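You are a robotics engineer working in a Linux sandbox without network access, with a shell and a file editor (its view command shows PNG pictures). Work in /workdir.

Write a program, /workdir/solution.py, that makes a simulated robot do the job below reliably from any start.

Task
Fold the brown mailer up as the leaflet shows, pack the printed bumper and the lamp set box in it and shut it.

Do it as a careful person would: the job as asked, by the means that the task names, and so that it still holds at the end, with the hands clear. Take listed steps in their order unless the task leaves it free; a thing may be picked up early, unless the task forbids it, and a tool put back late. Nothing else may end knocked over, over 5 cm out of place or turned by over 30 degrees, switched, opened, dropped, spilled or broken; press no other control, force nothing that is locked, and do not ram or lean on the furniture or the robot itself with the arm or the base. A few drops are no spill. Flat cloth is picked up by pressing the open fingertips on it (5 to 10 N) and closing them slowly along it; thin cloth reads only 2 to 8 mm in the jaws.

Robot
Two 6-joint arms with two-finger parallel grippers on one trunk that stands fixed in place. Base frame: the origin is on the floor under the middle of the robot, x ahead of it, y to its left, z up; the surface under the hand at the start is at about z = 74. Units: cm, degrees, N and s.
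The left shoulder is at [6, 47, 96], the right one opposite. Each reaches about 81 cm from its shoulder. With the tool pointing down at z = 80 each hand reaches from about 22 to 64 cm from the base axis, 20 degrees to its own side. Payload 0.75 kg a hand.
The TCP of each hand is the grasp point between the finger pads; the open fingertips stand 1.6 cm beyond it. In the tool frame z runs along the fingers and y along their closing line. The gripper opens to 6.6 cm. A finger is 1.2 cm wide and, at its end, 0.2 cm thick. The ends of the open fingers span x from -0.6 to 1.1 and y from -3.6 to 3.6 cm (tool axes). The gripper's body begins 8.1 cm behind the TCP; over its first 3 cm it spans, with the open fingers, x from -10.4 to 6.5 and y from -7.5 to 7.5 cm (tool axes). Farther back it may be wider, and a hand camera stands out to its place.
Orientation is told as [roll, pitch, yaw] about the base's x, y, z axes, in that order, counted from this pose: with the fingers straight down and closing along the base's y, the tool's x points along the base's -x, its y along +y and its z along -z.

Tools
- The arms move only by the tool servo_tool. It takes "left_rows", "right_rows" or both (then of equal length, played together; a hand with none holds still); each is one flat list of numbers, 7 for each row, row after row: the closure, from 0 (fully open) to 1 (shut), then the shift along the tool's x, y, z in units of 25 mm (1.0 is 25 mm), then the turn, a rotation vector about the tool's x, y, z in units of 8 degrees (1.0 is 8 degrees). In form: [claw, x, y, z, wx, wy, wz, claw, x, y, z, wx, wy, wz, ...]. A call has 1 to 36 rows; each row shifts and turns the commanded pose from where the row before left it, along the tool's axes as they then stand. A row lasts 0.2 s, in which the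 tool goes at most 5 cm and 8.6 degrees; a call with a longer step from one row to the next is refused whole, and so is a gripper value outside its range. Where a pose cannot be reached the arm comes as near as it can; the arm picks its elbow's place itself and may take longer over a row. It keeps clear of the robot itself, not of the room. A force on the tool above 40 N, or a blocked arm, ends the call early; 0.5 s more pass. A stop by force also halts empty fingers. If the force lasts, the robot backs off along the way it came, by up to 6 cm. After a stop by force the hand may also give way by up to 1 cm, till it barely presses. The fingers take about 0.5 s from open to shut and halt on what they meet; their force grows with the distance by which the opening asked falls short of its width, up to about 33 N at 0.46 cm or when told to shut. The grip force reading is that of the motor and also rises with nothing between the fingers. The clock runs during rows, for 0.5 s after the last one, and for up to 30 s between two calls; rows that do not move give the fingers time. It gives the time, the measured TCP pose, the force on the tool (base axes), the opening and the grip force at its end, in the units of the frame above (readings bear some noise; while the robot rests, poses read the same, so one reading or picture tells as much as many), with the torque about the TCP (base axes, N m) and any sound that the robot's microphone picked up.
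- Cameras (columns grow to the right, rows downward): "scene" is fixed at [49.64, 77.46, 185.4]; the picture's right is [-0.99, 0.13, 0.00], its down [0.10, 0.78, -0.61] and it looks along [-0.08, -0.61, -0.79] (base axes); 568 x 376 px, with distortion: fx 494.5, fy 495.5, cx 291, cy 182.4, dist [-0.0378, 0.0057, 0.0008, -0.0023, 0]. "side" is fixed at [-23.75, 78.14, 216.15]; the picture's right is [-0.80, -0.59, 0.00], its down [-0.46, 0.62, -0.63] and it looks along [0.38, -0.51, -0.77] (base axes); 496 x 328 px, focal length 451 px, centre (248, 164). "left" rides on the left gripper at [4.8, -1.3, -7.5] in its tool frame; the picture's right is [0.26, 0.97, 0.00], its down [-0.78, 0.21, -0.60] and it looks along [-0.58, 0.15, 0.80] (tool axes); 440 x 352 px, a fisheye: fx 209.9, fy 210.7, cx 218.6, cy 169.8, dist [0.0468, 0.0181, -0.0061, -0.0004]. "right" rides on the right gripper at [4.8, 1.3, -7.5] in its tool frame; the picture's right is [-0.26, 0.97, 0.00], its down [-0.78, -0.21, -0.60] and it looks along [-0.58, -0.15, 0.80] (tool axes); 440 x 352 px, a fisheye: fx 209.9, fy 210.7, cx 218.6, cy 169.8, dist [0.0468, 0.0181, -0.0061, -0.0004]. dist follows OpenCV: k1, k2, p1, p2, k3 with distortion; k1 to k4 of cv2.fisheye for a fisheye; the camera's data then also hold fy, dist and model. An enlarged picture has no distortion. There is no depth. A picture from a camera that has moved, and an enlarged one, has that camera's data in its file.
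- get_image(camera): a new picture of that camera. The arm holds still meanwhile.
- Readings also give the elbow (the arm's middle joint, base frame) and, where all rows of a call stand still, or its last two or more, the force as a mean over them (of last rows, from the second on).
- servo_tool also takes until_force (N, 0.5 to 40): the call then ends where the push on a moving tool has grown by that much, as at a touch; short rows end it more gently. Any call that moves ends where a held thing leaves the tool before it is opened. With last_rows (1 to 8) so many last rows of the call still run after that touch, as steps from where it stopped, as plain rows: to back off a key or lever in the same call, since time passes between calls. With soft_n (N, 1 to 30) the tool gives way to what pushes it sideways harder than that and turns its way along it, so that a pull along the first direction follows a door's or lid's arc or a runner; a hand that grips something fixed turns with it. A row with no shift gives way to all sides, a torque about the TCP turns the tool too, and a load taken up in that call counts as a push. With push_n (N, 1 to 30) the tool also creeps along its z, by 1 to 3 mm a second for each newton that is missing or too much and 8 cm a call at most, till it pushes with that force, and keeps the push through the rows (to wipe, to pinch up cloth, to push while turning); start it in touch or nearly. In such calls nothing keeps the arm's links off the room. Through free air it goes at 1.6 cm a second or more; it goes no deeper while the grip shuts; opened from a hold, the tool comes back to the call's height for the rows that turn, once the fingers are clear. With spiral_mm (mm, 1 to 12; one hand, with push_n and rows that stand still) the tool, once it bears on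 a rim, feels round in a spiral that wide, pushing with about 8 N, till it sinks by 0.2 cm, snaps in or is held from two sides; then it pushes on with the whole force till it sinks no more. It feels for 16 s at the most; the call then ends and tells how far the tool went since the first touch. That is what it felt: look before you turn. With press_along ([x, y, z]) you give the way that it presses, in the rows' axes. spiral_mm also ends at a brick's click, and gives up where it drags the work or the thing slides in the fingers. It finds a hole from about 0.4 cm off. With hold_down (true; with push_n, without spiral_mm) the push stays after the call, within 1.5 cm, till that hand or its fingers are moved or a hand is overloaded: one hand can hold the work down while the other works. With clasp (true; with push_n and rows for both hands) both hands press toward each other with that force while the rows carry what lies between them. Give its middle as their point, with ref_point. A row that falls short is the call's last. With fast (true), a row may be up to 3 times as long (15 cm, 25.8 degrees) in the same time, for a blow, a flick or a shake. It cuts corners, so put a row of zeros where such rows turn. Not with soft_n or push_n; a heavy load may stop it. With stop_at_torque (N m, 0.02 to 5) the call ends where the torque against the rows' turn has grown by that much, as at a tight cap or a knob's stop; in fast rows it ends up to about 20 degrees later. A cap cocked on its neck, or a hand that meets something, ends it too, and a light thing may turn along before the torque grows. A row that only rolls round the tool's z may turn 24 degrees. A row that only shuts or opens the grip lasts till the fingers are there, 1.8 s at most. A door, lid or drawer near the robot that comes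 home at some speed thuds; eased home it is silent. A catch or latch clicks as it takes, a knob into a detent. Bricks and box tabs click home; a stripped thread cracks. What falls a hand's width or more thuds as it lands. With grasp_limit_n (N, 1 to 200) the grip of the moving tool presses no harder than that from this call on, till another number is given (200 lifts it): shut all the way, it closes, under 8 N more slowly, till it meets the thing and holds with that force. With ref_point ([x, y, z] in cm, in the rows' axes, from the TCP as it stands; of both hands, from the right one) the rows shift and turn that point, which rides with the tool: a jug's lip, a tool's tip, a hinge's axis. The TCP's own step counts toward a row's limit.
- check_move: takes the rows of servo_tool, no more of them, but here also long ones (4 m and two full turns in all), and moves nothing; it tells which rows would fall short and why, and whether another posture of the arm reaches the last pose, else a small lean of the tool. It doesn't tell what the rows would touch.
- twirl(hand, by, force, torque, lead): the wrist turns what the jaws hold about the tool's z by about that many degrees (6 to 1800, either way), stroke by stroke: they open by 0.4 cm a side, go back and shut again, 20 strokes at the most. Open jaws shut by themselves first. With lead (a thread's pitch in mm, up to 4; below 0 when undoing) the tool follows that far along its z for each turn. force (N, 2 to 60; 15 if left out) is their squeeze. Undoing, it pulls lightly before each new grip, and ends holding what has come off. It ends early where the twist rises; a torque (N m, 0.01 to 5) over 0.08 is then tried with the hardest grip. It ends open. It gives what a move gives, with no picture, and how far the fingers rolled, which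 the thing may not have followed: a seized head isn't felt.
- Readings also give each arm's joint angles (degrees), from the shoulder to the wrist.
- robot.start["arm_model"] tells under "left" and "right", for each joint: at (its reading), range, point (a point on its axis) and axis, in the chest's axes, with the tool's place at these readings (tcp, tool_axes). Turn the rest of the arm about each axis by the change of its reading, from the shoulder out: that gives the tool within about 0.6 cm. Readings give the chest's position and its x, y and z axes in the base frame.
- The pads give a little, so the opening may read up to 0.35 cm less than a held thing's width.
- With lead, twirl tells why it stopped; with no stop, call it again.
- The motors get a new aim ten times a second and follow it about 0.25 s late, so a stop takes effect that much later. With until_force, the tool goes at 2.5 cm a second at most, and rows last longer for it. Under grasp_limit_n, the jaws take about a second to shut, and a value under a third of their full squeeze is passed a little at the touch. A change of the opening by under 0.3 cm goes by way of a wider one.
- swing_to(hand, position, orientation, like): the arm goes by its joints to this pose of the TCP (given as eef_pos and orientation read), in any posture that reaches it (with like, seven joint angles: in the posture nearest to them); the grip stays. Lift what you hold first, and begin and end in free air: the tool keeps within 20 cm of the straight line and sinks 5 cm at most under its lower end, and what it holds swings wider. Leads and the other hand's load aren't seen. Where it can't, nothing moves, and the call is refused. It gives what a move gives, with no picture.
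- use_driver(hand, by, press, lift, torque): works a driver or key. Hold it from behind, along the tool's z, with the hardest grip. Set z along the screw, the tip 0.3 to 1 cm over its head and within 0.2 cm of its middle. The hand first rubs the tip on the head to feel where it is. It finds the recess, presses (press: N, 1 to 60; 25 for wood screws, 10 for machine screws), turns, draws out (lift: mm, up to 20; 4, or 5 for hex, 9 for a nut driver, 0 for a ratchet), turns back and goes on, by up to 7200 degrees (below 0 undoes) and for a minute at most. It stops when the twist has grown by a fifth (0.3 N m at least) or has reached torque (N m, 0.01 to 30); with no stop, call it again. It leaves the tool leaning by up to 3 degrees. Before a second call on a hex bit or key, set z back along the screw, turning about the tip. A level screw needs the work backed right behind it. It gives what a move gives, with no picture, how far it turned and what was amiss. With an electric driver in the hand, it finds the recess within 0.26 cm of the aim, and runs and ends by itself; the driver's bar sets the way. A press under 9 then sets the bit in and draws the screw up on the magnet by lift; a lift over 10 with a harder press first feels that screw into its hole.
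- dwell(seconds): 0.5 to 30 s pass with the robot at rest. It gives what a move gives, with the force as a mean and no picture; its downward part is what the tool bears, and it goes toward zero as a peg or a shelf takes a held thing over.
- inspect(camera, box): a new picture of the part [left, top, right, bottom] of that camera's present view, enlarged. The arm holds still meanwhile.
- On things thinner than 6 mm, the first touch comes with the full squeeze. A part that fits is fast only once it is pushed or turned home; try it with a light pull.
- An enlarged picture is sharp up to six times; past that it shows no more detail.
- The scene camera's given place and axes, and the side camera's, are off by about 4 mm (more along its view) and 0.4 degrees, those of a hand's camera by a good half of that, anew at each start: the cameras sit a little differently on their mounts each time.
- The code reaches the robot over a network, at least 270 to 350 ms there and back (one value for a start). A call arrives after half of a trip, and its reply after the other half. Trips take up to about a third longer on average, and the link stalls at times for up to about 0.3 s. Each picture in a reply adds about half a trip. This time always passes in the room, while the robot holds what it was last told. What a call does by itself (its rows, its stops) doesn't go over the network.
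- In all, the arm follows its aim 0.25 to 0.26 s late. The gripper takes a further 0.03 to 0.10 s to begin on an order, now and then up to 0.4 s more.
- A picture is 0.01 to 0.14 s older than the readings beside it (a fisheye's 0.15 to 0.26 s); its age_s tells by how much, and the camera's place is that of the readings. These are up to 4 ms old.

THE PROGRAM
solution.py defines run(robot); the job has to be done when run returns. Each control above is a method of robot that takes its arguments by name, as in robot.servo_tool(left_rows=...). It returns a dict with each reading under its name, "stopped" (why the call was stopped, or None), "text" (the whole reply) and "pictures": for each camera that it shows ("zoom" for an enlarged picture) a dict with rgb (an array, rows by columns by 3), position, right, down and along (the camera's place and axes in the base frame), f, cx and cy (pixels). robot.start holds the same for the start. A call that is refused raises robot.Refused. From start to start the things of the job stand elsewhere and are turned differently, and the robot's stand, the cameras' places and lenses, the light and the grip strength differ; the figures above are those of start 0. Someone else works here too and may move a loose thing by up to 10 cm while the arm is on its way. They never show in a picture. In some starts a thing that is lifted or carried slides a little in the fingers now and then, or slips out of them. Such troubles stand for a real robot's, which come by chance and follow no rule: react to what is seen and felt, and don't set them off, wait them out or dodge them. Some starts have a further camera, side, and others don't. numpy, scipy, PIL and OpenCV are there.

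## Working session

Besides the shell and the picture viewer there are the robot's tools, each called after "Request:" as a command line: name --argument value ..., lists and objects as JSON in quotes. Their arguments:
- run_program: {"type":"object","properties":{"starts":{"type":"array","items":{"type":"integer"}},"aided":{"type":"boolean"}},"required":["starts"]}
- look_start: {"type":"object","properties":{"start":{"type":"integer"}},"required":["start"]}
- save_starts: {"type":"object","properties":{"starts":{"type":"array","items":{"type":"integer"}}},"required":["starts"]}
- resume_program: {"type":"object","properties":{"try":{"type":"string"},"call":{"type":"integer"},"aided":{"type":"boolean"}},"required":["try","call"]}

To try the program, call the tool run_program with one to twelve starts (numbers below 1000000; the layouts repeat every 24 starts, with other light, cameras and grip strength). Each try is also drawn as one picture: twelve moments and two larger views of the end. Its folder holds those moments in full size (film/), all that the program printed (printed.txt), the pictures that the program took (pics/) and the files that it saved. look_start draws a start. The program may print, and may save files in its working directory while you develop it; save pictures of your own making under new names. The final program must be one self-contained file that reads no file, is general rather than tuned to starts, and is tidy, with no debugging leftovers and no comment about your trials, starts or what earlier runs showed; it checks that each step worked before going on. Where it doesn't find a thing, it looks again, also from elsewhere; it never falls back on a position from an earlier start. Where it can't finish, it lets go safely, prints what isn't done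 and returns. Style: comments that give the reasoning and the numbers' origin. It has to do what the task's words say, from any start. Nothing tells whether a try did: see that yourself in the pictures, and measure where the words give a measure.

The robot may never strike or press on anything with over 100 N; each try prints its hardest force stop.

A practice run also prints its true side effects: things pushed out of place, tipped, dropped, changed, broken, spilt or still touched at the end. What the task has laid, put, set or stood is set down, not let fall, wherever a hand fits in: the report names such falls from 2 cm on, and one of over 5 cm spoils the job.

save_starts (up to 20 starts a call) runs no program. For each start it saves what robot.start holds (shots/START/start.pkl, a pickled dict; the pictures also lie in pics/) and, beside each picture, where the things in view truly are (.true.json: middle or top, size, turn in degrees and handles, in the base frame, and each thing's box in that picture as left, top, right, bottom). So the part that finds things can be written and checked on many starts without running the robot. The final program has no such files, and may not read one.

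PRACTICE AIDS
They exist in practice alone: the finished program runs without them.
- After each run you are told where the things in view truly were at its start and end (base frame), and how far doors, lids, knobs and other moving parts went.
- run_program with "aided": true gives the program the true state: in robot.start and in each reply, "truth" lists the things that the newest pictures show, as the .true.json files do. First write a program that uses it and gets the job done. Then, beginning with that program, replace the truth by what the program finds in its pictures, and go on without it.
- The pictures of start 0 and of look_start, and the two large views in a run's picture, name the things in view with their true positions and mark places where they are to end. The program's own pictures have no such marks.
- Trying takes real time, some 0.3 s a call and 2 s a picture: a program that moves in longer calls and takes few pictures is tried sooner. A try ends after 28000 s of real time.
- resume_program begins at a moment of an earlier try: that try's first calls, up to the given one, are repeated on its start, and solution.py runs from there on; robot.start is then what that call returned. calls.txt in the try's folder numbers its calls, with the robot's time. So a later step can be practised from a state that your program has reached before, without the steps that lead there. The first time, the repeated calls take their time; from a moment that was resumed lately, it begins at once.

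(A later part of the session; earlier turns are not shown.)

```bash
cd /workdir && for s in 11 0; do echo == $s; grep -n "crease:\|roll:\|side_wall:" runs/072_start$s/log.txt | cut -c1-230 | head -90; done
```

```text
== 11
252:232 side_wall:7 |r -2.8,-20.1,14.0 e-0.0,-0.1,0.0 F8,3,-6 w6.59 |box 0.2,0.6 -1
261:240 side_wall:9 |r -2.5,-15.2,3.4 e0.3,0.1,0.0 F14,13,-7 w0.20 |box 0.3,0.6 0 Ri62 Ro8
262:241 side_wall:21 |r -2.8,-8.8,8.9 e0.0,-0.4,-0.1 F-14,-16,4 w0.20 |box 0.2,0.4 -1 Ri9 Ro86 Rt-1
263:242 side_wall:26 |r -0.9,-10.6,5.3 e0.1,-0.3,-0.3 F-12,-12,2 w3.46 |box 0.2,0.4 -1 Ri31 Ro56 Rt3
264:243 side_wall:27 |r -0.8,-8.9,5.8 e0.1,-0.3,-0.3 F-13,-14,2 w2.95 |box 0.2,0.4 -1 Ro74
265:244 side_wall:28 |r -0.8,-10.2,5.5 e0.1,-0.1,-0.3 F14,14,-0 w0.23 |box 0.2,0.4 -1 Ri7
266:245 side_wall:33 |r -0.9,-10.9,5.4 e0.0,0.2,0.1 F-13,-11,5 w0.23 |box 0.2,0.4 -1 t1 Ro67 Rt18
267:246 side_wall:33 |r -0.8,-12.0,4.8 e0.1,0.1,0.1 F-12,-11,5 w0.23 |box 0.2,0.4 -1 t1 Ro54 Rt43
268:247 side_wall:33 |r -0.8,-12.9,4.0 e0.1,-0.0,-0.1 F-13,-14,4 w0.23 |box 0.3,0.4 -1 t1 Ro42 Rt65
269:249 side_wall:35 |r -0.8,-12.6,3.6 e0.1,-0.3,-0.4 F14,15,-6 w3.01 |box 0.3,0.4 -1 F86 Ri22 Ro40 Rt35
270:250 side_wall:36 |r -2.7,-21.0,12.6 e0.1,0.0,0.1 F15,8,-2 w2.95 |box 0.3,0.4 -1
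271:251 crease:8 |r -0.1,-17.0,4.6 e-0.1,-0.0,-0.1 F-13,-3,5 w2.95 |box 0.3,0.4 -1
272:252 crease:10 |r 0.3,-8.3,6.0 e0.3,-0.2,-0.2 F-12,-7,6 w3.00 |box 0.3,0.4 -1 Ri26 Ro88
273:253 crease:12 |r 0.6,-8.3,5.4 e0.6,0.1,1.3 F-16,-10,19 w1.79 |box 0.3,0.4 -1 B86 Rbe113 Rfe104 Ro91 Rt63
274:255 crease:14 |r 0.2,-16.9,5.9 e0.2,0.0,-0.2 F13,6,-11 w3.00 |box 0.4,0.4 0 Rbe100 Rfe100 Ro50 Rt36
275:256 crease:15 |r -2.5,-21.1,12.6 e0.3,-0.1,0.1 F12,6,-4 w3.00 |box 0.4,0.4 -1
276:257 roll:11 |r -1.4,-8.9,5.6 e-0.0,-0.0,-0.0 F-13,-11,7 w3.63 |box 0.4,0.4 -1 Ri37 Ro91 Rt64 !! IK r d44.3 [29, 16, 97, 14, 32, -172] [43, 31, 115, 23, 49, -150]
277:258 roll:16 |r -1.4,-7.9,5.7 e0.1,0.0,0.3 F-16,-17,9 w1.65 |box 0.4,0.4 -1 Rbe111 Rfe105 Ri44 Rt67
278:259 roll:16 |r -1.3,-7.9,5.6 e0.1,0.1,0.6 F-15,-15,12 w1.60 |box 0.4,0.4 0 Ri46 Rt70
279:260 roll:16 |r -1.3,-7.8,4.4 e0.1,-0.1,0.2 F-12,-14,8 w1.97 |box 0.4,0.4 0 Rbe96 Rfe96 Ri57 Rt88
280:261 roll:16 |r -1.5,-7.6,3.3 e-0.1,-0.1,-0.0 F-10,-12,5 w2.34 |box 0.4,0.4 0 Rbe90 Rfe90 Rt94
281:262 roll:16 |r -1.5,-7.6,2.3 e-0.1,-0.0,-0.2 F-12,-13,3 w2.70 |box 0.4,0.4 0 Ri59 Ro89 Rt96
282:263 roll:16 |r -1.5,-7.5,1.6 e-0.1,-0.0,-0.2 F-10,-14,5 w2.97 |box 0.4,0.3 0
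283:264 roll:20 |r -1.5,-7.7,1.6 e-0.1,-0.0,-0.3 F8,10,-6 w2.54 |box 0.4,0.3 0 Ri64
284:265 roll:20 |r -1.5,-7.8,1.6 e-0.1,0.1,-0.2 F14,15,-1 w2.15 |box 0.4,0.3 0 Ri73 Rt90
285:266 roll:20 |r -1.5,-8.0,1.6 e-0.1,0.1,-0.2 F12,14,-2 w1.75 |box 0.4,0.3 0 Ri89 Rt80
286:267 roll:20 |r -1.5,-8.2,1.6 e-0.1,0.1,-0.2 F15,17,-0 w1.30 |box 0.4,0.3 0 Ri104 Rt71
287:268 roll:20 |r -1.5,-8.4,1.6 e-0.1,0.1,-0.2 F14,16,-0 w0.89 |box 0.5,0.3 0 Ri109
289:269 roll:21 |r -1.4,-8.5,1.3 e0.0,0.1,0.7 F-14,-17,15 w0.98 |box 0.5,0.3 -1 Ri100 Ro90 Rt80
290:270 roll:25 |r -1.6,-8.6,0.7 e-0.2,-0.1,-0.5 F14,16,-8 w3.06 |box 0.5,0.3 -1
291:271 roll:26 |r -1.8,-8.9,7.0 e-0.4,-0.4,-0.5 F12,14,-4 w0.00 |box 0.5,0.3 -1
292:272 roll:29 |r 0.1,-8.3,7.3 e0.1,0.2,0.0 F14,15,-5 w0.00 |box 0.5,0.3 -1
293:273 roll:30 |r 0.3,-8.0,6.0 e0.3,0.5,0.4 F0,1,9 w0.00 |box 0.5,0.3 -1 Ri96 Rt83
294:274 roll:31 |r -1.1,-15.6,9.2 e0.3,0.4,0.2 F14,10,-4 w3.02 |box 0.5,0.3 -1
311:288 side_wall:7 |l -2.7,19.9,14.2 e0.1,-0.1,0.2 F-1,2,-9 w6.60 |box 0.0,0.1 -0
319:295 side_wall:9 |l -2.5,15.5,3.5 e0.3,-0.0,0.1 F13,-11,-1 w0.18 |box 0.2,0.2 -0 Li68 Lo5 Lt10
320:296 side_wall:21 |l -2.6,8.6,9.3 e0.2,-0.0,0.3 F-14,17,4 w0.18 |box 0.2,0.2 -0 Li7 Lo90 Lt-3
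321:297 side_wall:26 |l -0.7,10.3,5.6 e0.2,-0.0,0.0 F-11,13,3 w3.48 |box 0.3,0.3 -0 Li32 Lo60 Lt2
322:298 side_wall:27 |l -0.7,8.7,6.0 e0.2,0.0,-0.1 F-13,14,1 w3.04 |box 0.3,0.3 -0 Lo78
323:299 side_wall:28 |l -0.7,10.1,5.6 e0.2,-0.0,-0.2 F13,-15,-2 w0.24 |box 0.3,0.3 -0 Li6 Lt0
324:300 side_wall:33 |l -0.8,10.7,5.6 e0.1,-0.4,0.3 F-10,12,1 w0.24 |box 0.3,0.4 -0 t1 Lo72 Lt14
325:301 side_wall:33 |l -0.8,11.7,5.2 e0.1,-0.4,0.4 F-12,14,6 w0.25 |box 0.3,0.4 -0 t1 Lo62 Lt35
326:302 side_wall:33 |l -0.8,12.6,4.6 e0.1,-0.3,0.5 F-13,16,7 w0.27 |box 0.3,0.4 -0 Lo50 Lt58
327:304 side_wall:35 |l -0.6,12.3,3.9 e0.3,0.0,-0.1 F13,-16,-6 w2.95 |box 0.3,0.4 -0 Li23 Lo43 Lt30
328:305 side_wall:36 |l -2.6,20.9,12.8 e0.2,-0.1,0.3 F9,-6,-5 w3.02 |box 0.3,0.4 -0
329:306 crease:8 |l 0.1,16.6,5.0 e0.1,-0.3,0.3 F-5,1,5 w3.02 |box 0.3,0.5 -0
330:307 crease:10 |l 0.1,8.3,5.9 e0.1,0.2,-0.4 F-13,10,9 w3.03 |box 0.4,0.5 -0 Li28 Lo91
331:308 crease:12 |l 0.6,8.4,5.7 e0.6,0.0,1.6 F-21,19,28 w1.73 |box 0.5,0.3 -1 Lbe104 Lfe115 Li33 Lt50 Ri95 Rt85
332:310 crease:14 |l 0.2,17.1,5.8 e0.2,0.2,-0.2 F12,-5,-11 w3.05 |box 0.6,0.3 -1 Lfe100 Li27 Lo51 Lt31
333:311 crease:15 |l -2.7,21.2,12.4 e0.1,0.2,-0.1 F15,-10,-2 w3.05 |box 0.6,0.3 -1 Lbe100
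334:312 roll:11 |l -1.4,9.0,5.8 e-0.0,0.1,0.1 F-10,13,7 w3.58 |box 0.6,0.3 -1 Li44 Lo91 Lt55 !! IK l d43.9 [31, 15, 98, 13, 30, -169] [45, 30, 117, 23, 47, -146]
335:313 roll:16 |l -1.4,8.1,5.8 e0.1,0.2,0.4 F-17,20,11 w1.72 |box 0.6,0.3 -1 Lbe102 Lfe112 Li53
336:314 roll:16 |l -1.3,8.1,5.5 e0.1,0.1,0.5 F-13,17,10 w1.67 |box 0.6,0.3 -1 Li64 Lt62
337:315 roll:16 |l -1.3,8.0,4.5 e0.1,0.3,0.3 F-9,14,8 w1.95 |box 0.6,0.3 -1 Lbe92 Lfe94 Li84
338:316 roll:16 |l -1.3,7.8,3.4 e0.1,0.3,0.1 F-11,16,7 w2.29 |box 0.7,0.3 -1 Li88 Lt65
339:317 roll:16 |l -1.3,7.8,2.5 e0.1,0.2,0.1 F-11,16,5 w2.51 |box 0.7,0.3 -1 Li89 Lt67
340:318 roll:16 |l -1.4,7.6,1.8 e0.0,0.1,-0.0 F-12,15,6 w2.86 |box 0.7,0.3 -1 Lbe90 Lfe90 Li91 Lt65
341:319 roll:20 |l -1.4,7.8,1.5 e0.1,0.2,-0.3 F12,-15,-5 w2.49 |box 0.7,0.3 -1 Li96 Lo88
342:320 roll:20 |l -1.3,8.1,1.5 e0.1,0.2,-0.3 F13,-16,-7 w1.97 |box 0.7,0.3 -1 Li102
343:321 roll:20 |l -1.4,8.3,1.5 e0.0,0.2,-0.3 F14,-17,-7 w1.61 |box 0.7,0.3 -1 Li105
344:322 roll:20 |l -1.4,8.5,1.5 e0.0,0.2,-0.3 F13,-15,-8 w1.21 |box 0.7,0.3 -1 Li112 Lo90
345:323 roll:20 |l -1.4,8.6,1.5 e-0.0,0.1,-0.3 F15,-16,-2 w0.90 |box 0.7,0.3 -1 Li114
346:324 roll:21 |l -1.3,8.7,1.3 e0.1,0.1,0.7 F-13,19,17 w1.00 |box 0.7,0.4 -1
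347:325 roll:24 |l -1.2,8.5,0.9 e0.2,0.0,0.2 F-5,9,8 w1.35 |box 0.7,0.4 -1 F88 Lt62 Ri93 Rt87
348:326 roll:20 |l -1.6,8.5,1.1 e-0.2,0.2,-0.7 F13,-17,-9 w1.29 |box 0.7,0.4 -1 Li116 Lt60
349:327 roll:20 |l -1.6,8.7,1.1 e-0.2,0.2,-0.7 F4,-4,-8 w0.85 |box 0.7,0.4 -1 Li118 Lt62
350:328 roll:21 |l -1.4,8.7,1.2 e-0.0,0.2,0.5 F-16,22,14 w0.99 |box 0.7,0.4 -1
351:329 roll:24 |l -1.2,8.6,0.9 e0.1,0.1,0.2 F-6,11,7 w1.31 |box 0.7,0.4 -1 Lt60
352:330 roll:20 |l -1.6,8.5,1.2 e-0.2,0.2,-0.6 F13,-16,-9 w1.30 |box 0.7,0.4 -1 Lt58
353:331 roll:20 |l -1.7,8.7,1.2 e-0.3,0.2,-0.6 F14,-18,-5 w0.82 |box 0.7,0.5 -1 Li120 Lt60
354:332 roll:21 |l -1.4,8.7,1.2 e0.0,0.2,0.6 F-8,13,13 w1.00 |box 0.8,0.4 -2
355:333 roll:24 |l -1.3,8.6,1.1 e0.1,0.1,0.4 F-9,12,7 w1.33 |box 0.8,0.4 -2 Li118
356:334 roll:25 |l -1.3,8.6,0.9 e0.1,0.1,-0.3 F14,-19,-8 w3.04 |box 0.8,0.4 -2 Li112 Lt56
357:335 roll:26 |l -1.7,8.8,7.1 e-0.3,0.3,-0.4 F7,-11,-7 w0.00 |box 0.8,0.4 -2 Li71 Lo52 Lt36
358:336 roll:29 |l 0.1,8.3,7.4 e0.1,-0.2,0.1 F13,-17,-5 w0.00 |box 0.8,0.4 -2
359:337 roll:30 |l 0.3,8.0,6.2 e0.3,-0.5,0.6 F0,-2,9 w0.00 |box 0.8,0.4 -2 Lbe92 Li81 Lo50 Lt40
360:338 roll:31 |l -1.1,15.5,9.3 e0.3,-0.5,0.3 F14,-12,-4 w3.05 |box 0.8,0.5 -2 Li71 Lt36
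361:339 crease:8 |l 0.2,16.6,5.0 e0.2,-0.3,0.3 F-10,2,6 w3.05 |box 0.8,0.5 -2
362:340 crease:10 |l 0.1,8.3,5.9 e0.1,0.2,-0.4 F-13,14,10 w3.08 |box 0.8,0.5 -2 Lbe94 Lfe97 Lo91
365:341 crease:12 |l 0.4,8.6,5.3 e0.0,0.0,0.0 F-1,3,0 w2.34 |box 0.9,0.3 -2 Lbe101 Lfe102 Li84 Lo89
366:343 crease:14 |l -0.1,17.0,6.0 e-0.1,0.0,-0.0 F12,-6,-11 w3.02 |box 1.0,0.4 -2 Lbe99 Lfe100 Li71 Lo52
367:344 crease:15 |l -2.8,21.0,12.6 e0.0,0.0,0.1 F12,-7,-5 w3.02 |box 1.0,0.5 -2 lid0
368:345 roll:11 |l -1.6,7.4,5.3 e-0.1,0.2,-0.3 F-11,14,4 w3.63 |box 1.3,0.3 -2 Lbe104 Lo88
370:347 roll:16 |l -1.5,8.1,5.0 e-0.0,0.1,-0.5 F14,-11,-6 w1.66 |box 1.4,0.2 -2 Lbe91 Lfe92 Li101 Lo90 Lt44
371:347 roll:16 |l -1.5,8.1,5.0 e-0.0,0.1,-0.5 F14,-11,-6 w1.66 |box 1.4,0.2 -2
374:350 roll:16 |l -1.4,8.2,4.9 e0.0,0.3,-0.1 F-12,13,3 w1.50 |box 1.4,0.2 -2 Li103 Lo88 Lt50
375:350 roll:16 |l -1.4,8.2,4.9 e0.0,0.3,-0.1 F-12,13,3 w1.50 |box 1.4,0.2 -2
376:350 roll:16 |l -1.4,8.2,4.9 e0.0,0.3,-0.1 F-12,13,3 w1.50 |box 1.4,0.2 -2
377:351 roll:16 |l -1.3,7.9,4.3 e0.1,0.1,0.0 F-11,13,5 w1.90 |box 1.5,0.2 -2 Li100 Lo90
378:352 roll:16 |l -1.3,7.7,3.3 e0.2,0.1,-0.0 F-10,14,5 w2.21 |box 1.5,0.2 -2 Lfe90 Li103 Lt52
== 0
254:237 side_wall:7 |r -2.9,-20.1,14.0 e-0.1,-0.1,-0.0 F-0,-1,-10 w6.59 |box -0.4,0.1 -0
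263:245 side_wall:9 |r -2.5,-15.2,3.4 e0.3,0.1,-0.0 F15,11,-0 w0.17 |box -0.3,0.1 -0 Ri64 Ro7
264:246 side_wall:21 |r -2.6,-8.5,9.1 e0.2,-0.2,0.1 F-14,-15,5 w0.17 |box -0.4,0.0 -0 Ri9 Ro88 Rt-3
265:247 side_wall:26 |r -0.7,-10.4,5.5 e0.2,-0.1,-0.0 F-12,-11,2 w3.39 |box -0.4,0.0 -0 Ri31 Ro58 Rt2
266:248 side_wall:27 |r -0.8,-8.9,6.0 e0.2,-0.2,-0.1 F-13,-13,2 w2.99 |box -0.4,0.0 -0 Ro74
267:249 side_wall:28 |r -0.7,-10.2,5.7 e0.2,-0.1,-0.1 F12,13,0 w0.24 |box -0.4,0.0 -0 Ri8
268:250 side_wall:33 |r -0.8,-11.0,5.5 e0.1,0.1,0.2 F-12,-11,5 w0.24 |box -0.4,0.0 -0 t1 Ro66 Rt17
269:251 side_wall:33 |r -0.8,-12.0,5.0 e0.1,0.1,0.2 F-10,-11,3 w0.25 |box -0.4,0.0 -0 t1 Ri10 Ro55 Rt37
270:252 side_wall:33 |r -0.7,-12.7,4.2 e0.2,0.2,0.2 F-12,-14,5 w0.25 |box -0.4,-0.1 -0 Ro44 Rt58
271:254 side_wall:35 |r -0.7,-12.5,3.7 e0.1,-0.1,-0.2 F13,15,-6 w2.96 |box -0.4,-0.1 -0 F86 Ri27 Ro39 Rt30
272:255 side_wall:36 |r -2.8,-21.0,12.6 e0.0,-0.0,0.1 F14,9,-4 w3.03 |box -0.3,-0.1 -0
273:256 crease:8 |r -0.0,-16.9,4.8 e-0.0,-0.0,0.1 F-11,-2,6 w3.03 |box -0.3,-0.1 -0
274:257 crease:10 |r 0.2,-8.2,6.0 e0.2,-0.1,-0.2 F-9,-5,7 w3.06 |box -0.3,-0.1 -0 Ro88
275:258 crease:12 |r 0.6,-8.2,5.4 e0.6,0.2,1.3 F-18,-11,20 w1.88 |box -0.3,-0.1 -0 B86 Rbe111 Rfe105 Ri29 Ro91 Rt58
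276:260 crease:14 |r 0.1,-16.9,5.7 e0.1,0.0,-0.3 F13,6,-10 w3.06 |box -0.2,0.0 -0 Rbe100 Rfe100 Ro50 Rt32
277:261 crease:15 |r -2.6,-21.1,12.5 e0.2,-0.1,0.0 F10,6,-5 w3.06 |box -0.2,-0.1 -0
278:262 roll:11 |r -1.4,-8.9,5.8 e-0.1,-0.0,0.1 F-11,-10,6 w3.60 |box -0.2,-0.1 -0 Ri38 Ro91 Rt57 !! IK r d44.1 [29, 16, 98, 14, 31, -173] [43, 31, 115, 23, 49, -150]
279:263 roll:16 |r -1.4,-7.9,5.7 e-0.0,0.1,0.3 F-11,-12,9 w1.58 |box -0.2,-0.1 -0 Rbe103 Rfe103 Ri45 Rt65
282:266 roll:16 |r -1.4,-8.0,5.1 e0.0,-0.0,0.1 F5,5,7 w1.52 |box -0.2,-0.1 -0 Rbe93 Rfe93 Ri63 Rt79
283:266 roll:16 |r -1.4,-8.0,5.1 e0.0,-0.0,0.1 F5,5,7 w1.52 |box -0.2,-0.1 -0
284:266 roll:16 |r -1.4,-8.0,5.1 e0.0,-0.0,0.1 F5,5,7 w1.52 |box -0.2,-0.1 -0
285:267 roll:16 |r -1.4,-7.9,4.5 e0.0,-0.1,0.2 F-8,-10,6 w1.94 |box -0.2,0.0 -0 Rbe90 Rfe90 Ro89 Rt82
286:268 roll:16 |r -1.2,-7.6,3.4 e0.2,-0.1,0.1 F-10,-12,4 w2.62 |box -0.2,0.0 -0 Ri65 Rt84
287:269 roll:16 |r -1.3,-7.6,2.5 e0.1,-0.0,0.1 F-3,-4,4 w2.69 |box -0.1,0.0 1 Ri71
288:270 roll:16 |r -1.3,-7.3,1.8 e0.1,0.1,0.0 F-8,-10,4 w2.86 |box -0.1,0.0 1 Ri69 Rt87
289:271 roll:20 |r -1.4,-7.6,1.6 e-0.0,0.0,-0.2 F14,16,-7 w2.52 |box -0.1,0.0 1 Ri72 Rt90
291:273 roll:20 |r -1.5,-7.8,1.6 e-0.1,0.1,-0.2 F14,17,-7 w2.02 |box -0.1,0.0 -0 Ri82 Rt84
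292:273 roll:20 |r -1.5,-7.8,1.6 e-0.1,0.1,-0.2 F14,17,-7 w2.02 |box -0.1,0.0 -0
294:275 roll:20 |r -1.6,-7.9,1.8 e-0.2,0.2,-0.0 F-11,-8,-2 w1.64 |box -0.1,-0.1 -0 t1 Lfe99 Ri94 Rt77
295:275 roll:20 |r -1.6,-7.9,1.8 e-0.2,0.2,-0.0 F-11,-8,-2 w1.64 |box -0.1,-0.1 -0 t1
297:277 roll:20 |r -1.4,-8.2,1.9 e0.0,0.1,0.0 F12,13,-6 w1.20 |box -0.1,0.0 1 Ri104 Rt75
298:277 roll:20 |r -1.4,-8.2,1.9 e0.0,0.1,0.0 F12,13,-6 w1.20 |box -0.1,0.0 1
299:278 roll:20 |r -1.4,-8.3,1.9 e0.0,0.3,0.1 F15,17,-1 w0.86 |box -0.1,0.0 1
301:279 roll:21 |r -1.4,-8.3,1.8 e0.0,0.2,1.2 F-19,-20,17 w0.94 |box -0.1,-0.1 -0 Ri100 Ro90 Rt80
302:280 roll:25 |r -1.5,-8.4,0.9 e-0.1,0.1,-0.3 F13,15,-7 w2.98 |box -0.1,-0.1 -0
303:281 roll:26 |r -1.8,-8.5,7.2 e-0.4,-0.0,-0.3 F12,13,-7 w0.00 |box -0.1,-0.1 -0
304:282 roll:29 |r 0.1,-8.5,7.5 e0.1,0.0,0.2 F13,15,-5 w0.00 |box -0.1,-0.1 -0
305:283 roll:30 |r 0.1,-8.4,6.1 e0.1,0.1,0.5 F-5,-4,10 w0.00 |box -0.1,-0.1 -0
306:284 roll:31 |r -1.1,-15.8,9.4 e0.3,0.2,0.4 F14,11,-4 w2.98 |box -0.1,-0.1 -0
323:298 side_wall:7 |l -2.8,20.0,14.0 e0.0,-0.0,-0.0 F0,1,-8 w6.58 |box -0.3,-0.2 -1
332:306 side_wall:9 |l -2.8,15.3,3.4 e0.0,-0.2,-0.0 F13,-13,-7 w0.19 |box -0.1,-0.1 -1 Li56 Lo12 Lt14
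333:307 side_wall:21 |l -2.9,8.7,8.5 e-0.1,0.1,-0.5 F-14,17,-1 w0.19 |box -0.1,0.1 -1 Li4 Lo90 Lt0
334:308 side_wall:26 |l -0.7,10.4,5.1 e0.3,0.0,-0.5 F-10,12,2 w3.43 |box -0.1,0.1 -1 Li25 Lo60 Lt6
335:309 side_wall:27 |l -0.8,8.7,5.7 e0.2,0.1,-0.4 F-11,13,2 w3.02 |box -0.1,0.1 -1 Lo78
336:310 side_wall:28 |l -0.7,10.0,5.5 e0.2,-0.1,-0.3 F11,-13,0 w0.22 |box -0.1,0.1 -1 Li6 Lt-2
337:311 side_wall:33 |l -0.7,10.6,5.4 e0.2,-0.5,0.1 F-10,12,6 w0.23 |box -0.1,0.1 -1 t1 Lo73 Lt13
338:312 side_wall:33 |l -0.6,11.8,4.9 e0.3,-0.3,0.1 F-10,13,6 w0.27 |box -0.1,0.1 -1 Lo60 Lt37
339:313 side_wall:33 |l -0.6,12.8,4.2 e0.3,-0.1,0.1 F-11,16,8 w0.27 |box -0.1,0.2 -1 Lo48 Lt60
340:315 side_wall:35 |l -0.7,12.4,3.4 e0.1,0.1,-0.5 F12,-15,-6 w3.03 |box 0.0,0.2 -1 Li23 Lo43 Lt31
341:316 side_wall:36 |l -2.7,20.8,12.5 e0.1,-0.2,-0.0 F14,-10,-3 w3.04 |box 0.0,0.2 -1
342:317 crease:8 |l -0.1,17.0,4.5 e-0.1,0.1,-0.2 F2,-1,4 w3.04 |box 0.0,0.2 -1
343:318 crease:10 |l 0.2,8.3,5.9 e0.2,0.2,-0.3 F-13,12,8 w3.07 |box 0.0,0.3 -1 Li24 Lo91
344:319 crease:12 |l 0.8,8.3,5.7 e0.8,-0.1,1.6 F-18,19,24 w1.73 |box 0.3,-0.0 -3 Lfe114 Li27 Lt43
345:321 crease:14 |l 0.3,16.8,6.1 e0.3,-0.1,0.0 F13,-5,-9 w3.05 |box 0.3,-0.0 -3 Lfe100 Li24 Lo51 Lt31
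346:322 crease:15 |l -2.5,20.9,12.7 e0.3,-0.1,0.2 F10,-9,-2 w3.05 |box 0.3,-0.0 -3
347:323 roll:11 |l -1.3,9.0,5.6 e0.1,0.0,-0.1 F-11,12,6 w3.65 |box 0.3,0.1 -2 Lfe102 Li38 Lo91 Lt58
348:324 roll:16 |l -1.2,8.1,5.7 e0.2,0.1,0.2 F-15,19,13 w1.71 |box 0.3,0.1 -2 Lfe113 Li46 Lt60
349:325 roll:16 |l -1.1,8.1,5.4 e0.3,0.1,0.4 F-14,18,12 w1.62 |box 0.4,-0.0 -2 Li48 Lt70
350:326 roll:16 |l -1.0,8.1,4.4 e0.4,0.4,0.1 F-7,11,6 w1.87 |box 0.4,-0.0 -3 Lbe92 Lfe94 Li64 Lt82
351:327 roll:16 |l -1.1,7.7,3.2 e0.4,0.2,-0.1 F-10,15,5 w2.67 |box 0.4,-0.0 -3 Lbe90 Li60 Lt87
352:328 roll:16 |l -1.1,7.6,2.3 e0.3,0.1,-0.1 F-10,15,5 w2.71 |box 0.4,-0.0 -3 Lt92
353:329 roll:16 |l -1.3,7.6,1.5 e0.1,0.1,-0.3 F-10,13,6 w2.86 |box 0.4,-0.0 -3 Lfe92 Li64
354:330 roll:20 |l -1.2,7.8,1.5 e0.2,0.1,-0.4 F11,-13,-5 w2.57 |box 0.5,-0.0 -3 Lfe90 Li70 Lo89 Lt90
356:332 roll:20 |l -1.2,8.0,1.5 e0.2,0.1,-0.3 F14,-14,-8 w2.01 |box 0.5,-0.0 -3 Li88 Lt79
357:332 roll:20 |l -1.2,8.0,1.5 e0.2,0.1,-0.3 F14,-14,-8 w2.01 |box 0.5,-0.0 -3
358:333 roll:20 |l -1.3,8.4,1.6 e0.1,0.3,-0.2 F14,-15,-7 w1.60 |box 0.5,-0.0 -3 Li104 Lt71
360:335 roll:20 |l -1.4,8.4,1.7 e-0.0,0.1,-0.1 F-13,16,4 w1.20 |box 0.5,-0.0 -3 Li107
361:335 roll:20 |l -1.4,8.4,1.7 e-0.0,0.1,-0.1 F-13,16,4 w1.20 |box 0.5,-0.0 -3
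362:336 roll:20 |l -1.4,8.5,1.7 e-0.0,0.0,-0.1 F11,-11,-4 w0.93 |box 0.5,-0.0 -3 Li109
364:337 roll:21 |l -1.3,8.6,1.6 e0.1,0.1,0.9 F-17,24,18 w0.97 |box 0.5,-0.0 -3 Li101 Lo90 Lt80
365:338 roll:25 |l -1.3,8.5,1.0 e0.1,-0.0,-0.2 F15,-17,-6 w3.04 |box 0.5,0.1 -3 t1
366:339 roll:26 |l -1.8,8.6,7.2 e-0.4,0.1,-0.3 F13,-15,-6 w0.00 |box 0.5,0.1 -3
367:340 roll:29 |l 0.1,8.4,7.3 e0.1,-0.1,0.0 F14,-15,-5 w0.00 |box 0.5,0.1 -3
368:341 roll:30 |l 0.1,8.2,6.1 e0.1,-0.3,0.5 F-2,1,8 w0.00 |box 0.5,0.1 -3
369:342 roll:31 |l -1.1,15.8,9.6 e0.3,-0.2,0.6 F12,-11,-4 w2.96 |box 0.5,0.1 -3
```

```bash
cd /workdir && cat dev/bot.py dev/devlib.py dev/r1.py dev/rolls.py show.sh mk.sh
```

```text
class Bot(Dev,Job):
    def lag(s,h):
        return np.array([0,1.5,.45]) if s.mock else super().lag(h)
    def width(s,h): return s.mw if s.mock else super().width(h)
    mw=.5; mi={BUMPER:([23,23,75],26),LAMP:([36.4,-25.1,75],-59)}
    def park(s,it,*a): super().park(it,*a); s.mi[it]=([52,23*SIDE[HAND_FOR[it]],75],90)
    def lift_edge(s,*a):
        r=super().lift_edge(*a); s.L('   edge dy',round(r,2)); return 0 if s.mock else r
    def match(s,h,picture):
        return (.8,50) if s.mock else super().match(h,picture)
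    def look(s,h,picture):
        if s.mock:
            s.robot.r['truth'][0].update(centre=[*s.origin[:2],74.1],yaw=s.heading-90); s.take(s.robot.r); return True
        import pickle; pickle.dump((h,picture,{k:v for k,v in s.reply.items() if k not in('pictures','truth')},s.dump(),s.true),open(f'look{s.n:03d}{h[0]}.pkl','wb'))
        ok=super().look(h,picture); m,q,n,v=View.seen; f=lambda v,n=1:','.join(f'{x:.{n}f}' for x in v)
        s.L(f"{s.n} look {h[0]} {'ok' if ok else 'BAD'} q{q:.2f} n{n} m{f(m[:3])} r{f(np.degrees(m[3:]))}"+(f" |box {f(s.local(s.true[0])[:2])} {wrap(s.true[1]-s.heading):.1f}" if s.true else ''))
        im=v.cam['rgb'][:,:,::-1].copy(); Ln=s.lines
        for p,c in zip(v.project(Ln[:,:3]),Ln[:,9]): cv2.circle(im,(int(p[0]*4+.5),int(p[1]*4+.5)),5,(255,0,0) if c else (0,0,255),-1,cv2.LINE_AA,2)
        cv2.imwrite(f'l{s.n:03d}{h[0]}.jpg',im)
        return ok
    gauge=None
    def dump(s): return {k:getattr(s,k) for k in('origin','heading','error','doubt','lying','standing','tray','goal','sent','slack','ang','place') if hasattr(s,k)}
    def load(s,blob):
        import pickle,base64
        for k,v in pickle.loads(base64.b64decode(blob)).items(): setattr(s,k,v)
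        if s.mock:
            for h in SIDE: p,R=s.sent[h]; s.robot.r[h+'_eef_pos']=p-R@TIP; s.robot.r[h+'_orientation']=Rot.from_matrix(R@DOWN).as_euler('xyz',degrees=True)
        s.shown=dict(s.ang)
    def in_sight(s,v): r=super().in_sight(v); s.lines=placed(r,s.origin,s.heading); return r
    def save(s,name):
        import pickle; s.L('MARK',name,s.n); pickle.dump(s.dump(),open(name+'.pkl','wb'))
    def fake(s,**k):
        if s.mock: s.ang.update(k)
    def find_item(s,it):
        r=super().find_item(it); t=s.items.get(it)
        s.L(s.n,'found',it,np.round(r[0][:2],1),round(r[1]),t and (t['centre'],t['yaw'])); return r
    def lift_item(s,it,*a):
        s.mw=SIZE[it][1]-.15; r=super().lift_item(it,*a); s.L(s.n,'lifted',it,r,s.width(HAND_FOR[it])); return r
    def withdraw(s,h): s.mw=.5; super().withdraw(h)
    def press(s,h,n): super().press(h,n); s.status('pressed',[h])
    def is_shut(s,h):
        r=super().is_shut(h); s.L(s.n,'is_shut',r); s.state(); return r or s.mock
    def packed(s,it):
        r=super().packed(it); s.L(s.n,'packed',it,r); s.where(); return r
    def refresh(s,*h,**k):
        r=super().refresh(*h,**k)
        if not r: s.L(s.n,'REFRESH FAILED')
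        return r
    def wall(s,*e): super().wall(*e); s.state()
    def ear(s,h,e): super().ear(h,e); s.fake(**{h[0].upper()+NAME[e][0]+'e':100})
    def side_wall(s,h): s.state(); super().side_wall(h); s.state(); s.fake(**{h[0].upper()+k:90 for k in'oti'})
    def wing(s,h): super().wing(h); s.fake(**{h[0].upper()+'w':100})
    def tuck(s,h): super().tuck(h); s.fake(lid=-35,tuck=58); s.state()
    def close(s): s.fake(lid=0,tuck=0,Lw=0,Rw=0,B=0); super().close()
    def where(s):
        for n,t in s.items.items():
            if n in('printed bumper','lamp set box'): s.L('   ITEM',n,s.local(t['centre']).round(1),round(wrap(t['yaw']-s.heading)),t['tilt'])
    def shot(s,h,pose=None):
        import pickle
        if pose is not None: s.go(h,[pose],20,80)
        if s.mock: return
        picture=s.call('get_image',camera=h)['pictures'][h]
        pickle.dump((h,picture,{k:v for k,v in s.reply.items() if k not in('pictures','truth')},s.dump(),s.true),open(f'look{s.n:03d}.pkl','wb'))
        cv2.imwrite(f's{s.n:03d}.jpg',picture['rgb'][:,:,::-1])
_reg=View.register
def reg_(v,*a):
    r=_reg(v,*a); View.seen=r[0],r[2],r[3],v; return r
View.register=reg_
_spot=View.spot
def spot_(v,it,c,reach):
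    if type(BOT.robot).__name__=='M':
        if reach<10: return .9,BOT.origin,90.
        if reach<20: return .9,np.array(c),BOT.la
        c,a=BOT.mi[it]; BOT.la=a; return .9,np.array(c,float),a
    r=_spot(v,it,c,reach); t=BOT.items.get(it)
    BOT.L(BOT.n,'spot',it[:7],f'r{reach} {r[0]:.2f}',t and ((r[1]-t['centre'])[:2].round(1),round(wrap(2*(r[2]-t['yaw']))/2)))
    if reach<20: cv2.imwrite(f's{BOT.n:03d}.jpg',v.cam['rgb'][:,:,::-1])
    return r
View.spot=spot_
STAGES=['prepare','raise_walls','fold_ears','roll_sides','fold_lid','pack_both','close']
def stages(b,names):
    global BOT; BOT=b
    try:
        for n in names:
            if n=='raise_walls': b.fake(F=85,B=85) if 0 else 0
            getattr(b,n)(); b.state(); b.save(n); b.L('   clock',b.reply['clock'])
        b.zoom('scene',(0,0,5),14); b.state(); b.where(); b.L('DONE')
    except Unfinished as e: b.L('UNFINISHED',e); b.state(); b.zoom('scene',(0,0,5),14); b.let_go()


# ---------------------------------------------------------------- dev only
from scipy.spatial import cKDTree
import sys
SHORT={'front wall':'F','back wall':'B','lid':'lid','tuck flap':'tuck'}
for s_ in('left','right'):
    for a_,b_ in(('front ear','fe'),('back ear','be'),('outer wall','o'),('wall top','t'),('inner wall','i'),('lid wing','w')): SHORT[s_+' '+a_]=s_[0].upper()+b_
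def _grid(xs,ys,ds,st=1.2):
    g=[np.linspace(a,b,max(2,int(np.ceil(abs(b-a)/st))+1)) for a,b in(xs,ys,ds)]
    G=np.stack(np.meshgrid(*g,indexing='ij'),-1); m=np.ones(G.shape[:3],bool); m[1:-1,1:-1,1:-1]=0
    return G[m]*[1,1,-1]
BODYP={'rail':np.r_[_grid((-2.2,2.0),(-7.5,7.5),(9,11.5)),_grid((-3.3,3.3),(-3.5,3.5),(9,11.5))],'cam':_grid((4.1,6.5),(-2.5,2.5),(8.7,11)),
       'big':np.r_[_grid((-10.9,-6.5),(-2.5,2.5),(10.5,15.5)),_grid((-6.5,-3),(-2,2),(13,15.5))],'wrist':_grid((-3,3),(-3,3),(11.5,23),1.5)}
def hand_pts(h,tip,R,gap):
    o={k:tip+v@R.T for k,v in BODYP.items()}
    f=[(x,s*(gap/2+y),-d) for d in np.arange(3,9.1,1) for s in(1,-1) for x in np.linspace(-min(3,.55+.38*d),min(3,.55+.28*d),4) for y in(.087*d,min(2.6,.2+.43*d))]
    o['fing']=tip+np.array(f)@R.T
    q,_=ik(h,tip,R); az,up=np.radians([-SIDE[h]*q[0],q[1]+11.31]); E=np.array([6,47*SIDE[h],96])+UPPER*np.array([np.sin(up)*np.cos(az),np.sin(up)*np.sin(az),np.cos(up)])
    W=tip-R@TIP-HAND*R[:,2]; u=unit(W-E); a=unit(np.cross(u,[0,0,1])); c=np.cross(u,a)
    o['arm']=np.array([E+(W-E)*t+2.8*(a*np.cos(k)+c*np.sin(k)) for t in np.linspace(0,1,12) for k in np.arange(6)*1.047])
    return o
def panel_pts(A):
    g=lambda k:A.get(k,0.)
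    def rect(T,x0,x1,y0,y1,keep=None):
        p=_grid((x0,x1),(y0,y1),(0,0),0.9)
        if keep: p=p[keep(p)]
        return p@T[0].T+T[1]
    def hinge(T,ax,pt,a):
        R=Rot.from_rotvec(np.radians(a)*np.array(ax,float)).as_matrix(); pt=np.array(pt,float); return T[0]@R,T[0]@(pt-R@pt)+T[1]
    I=(np.eye(3),np.array([0,0,.15])); F=hinge(I,(0,1,0),(-5.15,0,0),g('F')); B=hinge(I,(0,-1,0),(5.15,0,0),g('B')); L=hinge(B,(0,-1,0),(10.93,0,0),g('lid')); K=hinge(L,(0,-1,0),(20.9,0,0),g('tuck'))
    o={'F':rect(F,-10.92,-5.15,-8.5,8.5),'B':rect(B,5.15,10.93,-8.5,8.5),'lid':rect(L,10.93,20.9,-7.7,7.7),'tuck':rect(K,20.9,26,-7.5,7.5)}
    for n,s in(('L',1),('R',-1)):
        o[n+'fe']=rect(hinge(F,(s,0,0),(0,8.5*s,0),g(n+'fe')),-10.7,-5.5,8.5*s,13*s); o[n+'be']=rect(hinge(B,(s,0,0),(0,8.5*s,0),g(n+'be')),5.5,10.7,8.5*s,13*s)
        o[n+'w']=rect(hinge(L,(s,0,0),(0,7.7*s,0),g(n+'w')),11.2,20.5,7.7*s,12*s,lambda p:abs(p[:,1])-7.7<(p[:,0]-11)*.9)
        O=hinge(I,(s,0,0),(0,8.82*s,0),g(n+'o')); T=hinge(O,(s,0,0),(0,14.63*s,0),g(n+'t')); N=hinge(T,(s,0,0),(0,15.31*s,0),g(n+'i'))
        o[n+'o']=rect(O,-5.15,5.15,8.82*s,14.63*s); o[n+'i']=rect(N,-4.9,4.9,15.31*s,20.9*s)
    return o
class Dev:
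    """mixin: logs, truth, clearance"""
    def __init__(s,robot):
        s.log=open('log.txt','a'); s.ang={}; s.n=0; s.true=None; s.items={}; s.tag=''; s.quiet=False; s.warn=[]; s.told=set(); s.mock=type(robot).__name__=='M'; s.shown={}
        s.cams=dict(robot.start.get('pictures',{})); super().__init__(robot); s.take(robot.start); s.shown=dict(s.ang)
    def L(s,*a): print(*a,file=s.log,flush=True)
    def take(s,r):
        tr=r.get('truth',[])
        if isinstance(tr,dict): tr=tr['things']
        for t in tr:
            n=t['name'].replace('brown mailer ','')
            if n in SHORT: s.ang[SHORT[n]]=t['now']
            elif t['name']=='brown mailer': s.true=(np.array(t['centre']),(t['yaw']+90+180)%360-180,t['tilt'])
            else: s.items[n]=t
    def sync(s):
        if s.true is not None: s.origin=np.r_[s.true[0][:2],TABLE]; s.heading=s.true[1]
    def call(s,name,**k):
        r=super().call(name,**k); s.n+=1; s.take(r)
        if r.get('stopped') or 'short' in r.get('text',''): s.L('   STOP',s.n,r.get('stopped'),[l[:200] for l in r['text'].split('\n') if 'short' in l])
        for l in r.get('text','').split('\n'):
            if l and not l.startswith(('clock','left_','right_','chest','stopped','truth')) and l[:25] not in s.told: s.L('   TEXT',s.n,l[:250]); s.told|={l[:25]}-{l[:25]*('heard' in l or 'click' in l and not s.mock or 'force' in l)}
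        return r
    def follow(s,steps,**k):
        f=sys._getframe(1)
        while f.f_code.co_name in('follow','move','go','both','step','carry','<genexpr>'): f=f.f_back
        tag=f'{f.f_code.co_name}:{f.f_lineno-f.f_code.co_firstlineno}'
        w=[]; N=len(next(iter(steps.values()))); hh=(99,''); tb=(99,'')
        for h in steps:
            Q=[ik(h,*s.pose(h,g)) for g in steps[h]]; q=np.array([x[0] for x in Q]); d=max(x[1] for x in Q)
            if d>59.8 or abs(q[:,5]).max()>168 or abs(q[:,3]).max()>168 or q[:,1].max()>68 or q[:,4].min()<8 or q[:,4].max()>122 or q[:,2].max()>165: w.append(f'IK {h[0]} d{d:.1f} {q.min(0).round().astype(int).tolist()} {q.max(0).round().astype(int).tolist()}')
        for i in sorted(set(range(0,N,2 if s.mock else 99))|{N-1}):
            Pn={}
            for h in SIDE:
                g=steps[h][i] if h in steps else s.goal[h]; Pn[h]=hand_pts(h,*s.pose(h,g),g[7])
            nm={h:np.concatenate([[k_]*len(v) for k_,v in Pn[h].items()]) for h in SIDE}; A={h:np.vstack(list(Pn[h].values())) for h in SIDE}
            d,j=cKDTree(A['left']).query(A['right'],distance_upper_bound=4); m=d.argmin()
            if d[m]<hh[0]: hh=(d[m],f"{nm['left'][j[m]]}/{nm['right'][m]}@{i}/{N}")
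            for h in steps:
                m=A[h][:,2].argmin()
                if nm[h][m]!='fing' and A[h][m,2]-TABLE<tb[0]: tb=(A[h][m,2]-TABLE,h[0]+nm[h][m])
        if hh[0]<2.2: w.append(f'HH {hh[0]:.1f} {hh[1]}')
        if tb[0]<1.0: w.append(f'TB {tb[0]:.1f} {tb[1]}')
        if s.true is not None:
            pp=panel_pts(s.ang); Rb=rot('Z',s.true[1]); ob=np.r_[s.true[0][:2],TABLE]
            pn=np.concatenate([[n]*len(p) for n,p in pp.items()]); T=cKDTree(np.vstack(list(pp.values()))); worst={}
            for i in sorted(set(range(0,N,2 if s.mock else 4))|{N-1}):
                for h in steps:
                    for k_,v in hand_pts(h,*s.pose(h,steps[h][i]),steps[h][i][7]).items():
                        pl=np.maximum(v[:,0]-17.5,v[:,2]-84).min()
                        if pl<1: worst[h[0]+k_+'~plat']=min(worst.get(h[0]+k_+'~plat',(9,0)),(pl,i))
                        if k_=='fing': continue
                        d,j=T.query((v-ob)@Rb,distance_upper_bound=3); m=d.argmin()
                        if d[m]<0.9: n=f'{h[0]}{k_}~{pn[j[m]]}'; worst[n]=min(worst.get(n,(9,0)),(d[m],i))
            w+=[f'{n} {d:.1f}@{i}/{N}' for n,(d,i) in worst.items()]
        ok=super().follow(steps,**k)
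        if tag or w or not ok or any(abs(v-s.shown.get(k,0))>3 for k,v in s.ang.items()): s.status(tag,list(steps),w)
        return ok
    def status(s,tag,hands=(),w=()):
        r=s.reply; t=f"{s.n} {tag}"; f=lambda v,n=1:','.join(f'{x:.{n}f}' for x in v)
        for h in hands:
            p,R=s.read(h); Z=rot('Z',-s.heading)
            t+=f" |{h[0]} {f(s.local(p))} e{f(Z@(p-s.goal[h][:3]))} F{f(Z@r[h+'_contact_force'],0)} w{r[h+'_width']:.2f}"
        if s.true is not None:
            t+=f" |box {f(s.local(s.true[0])[:2])} {s.true[1]-s.heading:.0f}"+(f" t{s.true[2]}" if s.true[2] else '')
            t+=''.join(f' {k}{v:.0f}' for k,v in sorted(s.ang.items()) if abs(v-s.shown.get(k,0))>1.4)
            s.shown.update({k:v for k,v in s.ang.items() if abs(v-s.shown.get(k,0))>1.4})
        s.L(t+(' !! '+'; '.join(w) if w else ''))
    def state(s): s.L('   STATE',' '.join(f'{k}{v:.0f}' for k,v in sorted(s.ang.items()) if abs(v)>.9),s.true)
    def zoom(s,cam,p,half):
        if cam not in s.cams:
            try: s.cams[cam]=s.call('get_image',camera=cam)['pictures'][cam]
            except Exception: return
        c=s.cams[cam];d=s.world(p)-c['position'];z=d@c['along']
        u=c['cx']+c['f']*(d@c['right'])/z;v=c['cy']+c['f']*(d@c['down'])/z;w=half*c['f']/z
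        H,Wd=c['rgb'].shape[:2]
        r=s.call('inspect',camera=cam,box=[int(max(0,u-1.5*w)),int(max(0,v-w)),int(min(Wd,u+1.5*w)),int(min(H,v+w))])
        cv2.imwrite(f'z{s.n:03d}.png',r['pictures']['zoom']['rgb'][:,:,::-1])
    def pic(s,cam):
        r=s.call('get_image',camera=cam); cv2.imwrite(f'z{s.n:03d}.png',r['pictures'][cam]['rgb'][:,:,::-1])
def run(robot):
    stages(Bot(robot),STAGES)
import re,sys,glob
for f in sorted(sum((glob.glob(f'runs/{r}_start*/log.txt') for r in sys.argv[1:]),[])):
    A={}; cur=None; out=[]
    for l in open(f):
        for k,v in re.findall(r' (F|B|[LR](?:o|t|i|fe|be))(-?\d+)(?= |$)',l.split('|box')[-1].split('!!')[0] if '|box' in l else l if 'STATE' in l else ''): A[k]=int(v)
        m=re.match(r'(\d+) (roll|side_wall):(\d+) \|(\w) (\S+) e(\S+)',l)
        if 'click' in l and cur is not None: cur.append('CLICK')
        if 'SKIP' in l and cur is not None and cur[-1]!='skip': cur.append('skip')
        if 'STOP' in l and cur is not None: cur.append('STOP')
        if 'STATE' in l and cur and len(cur)>1: out.append(' '.join(cur[:26])); cur=None
        if m:
            H=m[4].upper()
            if cur is None: cur=[f"{f[5:-8].replace('_start',':')} {H} F{A.get('F')} B{A.get('B')}"]
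            t=f"{A.get(H+'o',0)}/{A.get(H+'t',0)}/{A.get(H+'i',0)}"
            if m[2]=='roll' and int(m[3])<=27 and (not cur[-1].endswith(t)): cur.append({'8':'p','13':'w','17':'c','18':'d'}.get(m[3],'_')+t)
    if cur: out.append(' '.join(cur[:26]))
    for o in out: print(o[:260])
# show.sh run from to
sed -n "/$2/,/$3/p" runs/$1/log.txt | grep -vE "seek|touch|TEXT|STOP" | sed -E 's/ F-?[0-9]+,-?[0-9]+,-?[0-9]+//; s/!!.*//' | cut -c1-120
cat src/a_core.py src/b_see.py src/c_fold.py src/d_shut.py src/e_job.py dev/devlib.py dev/bot.py "$@" > solution.py
```

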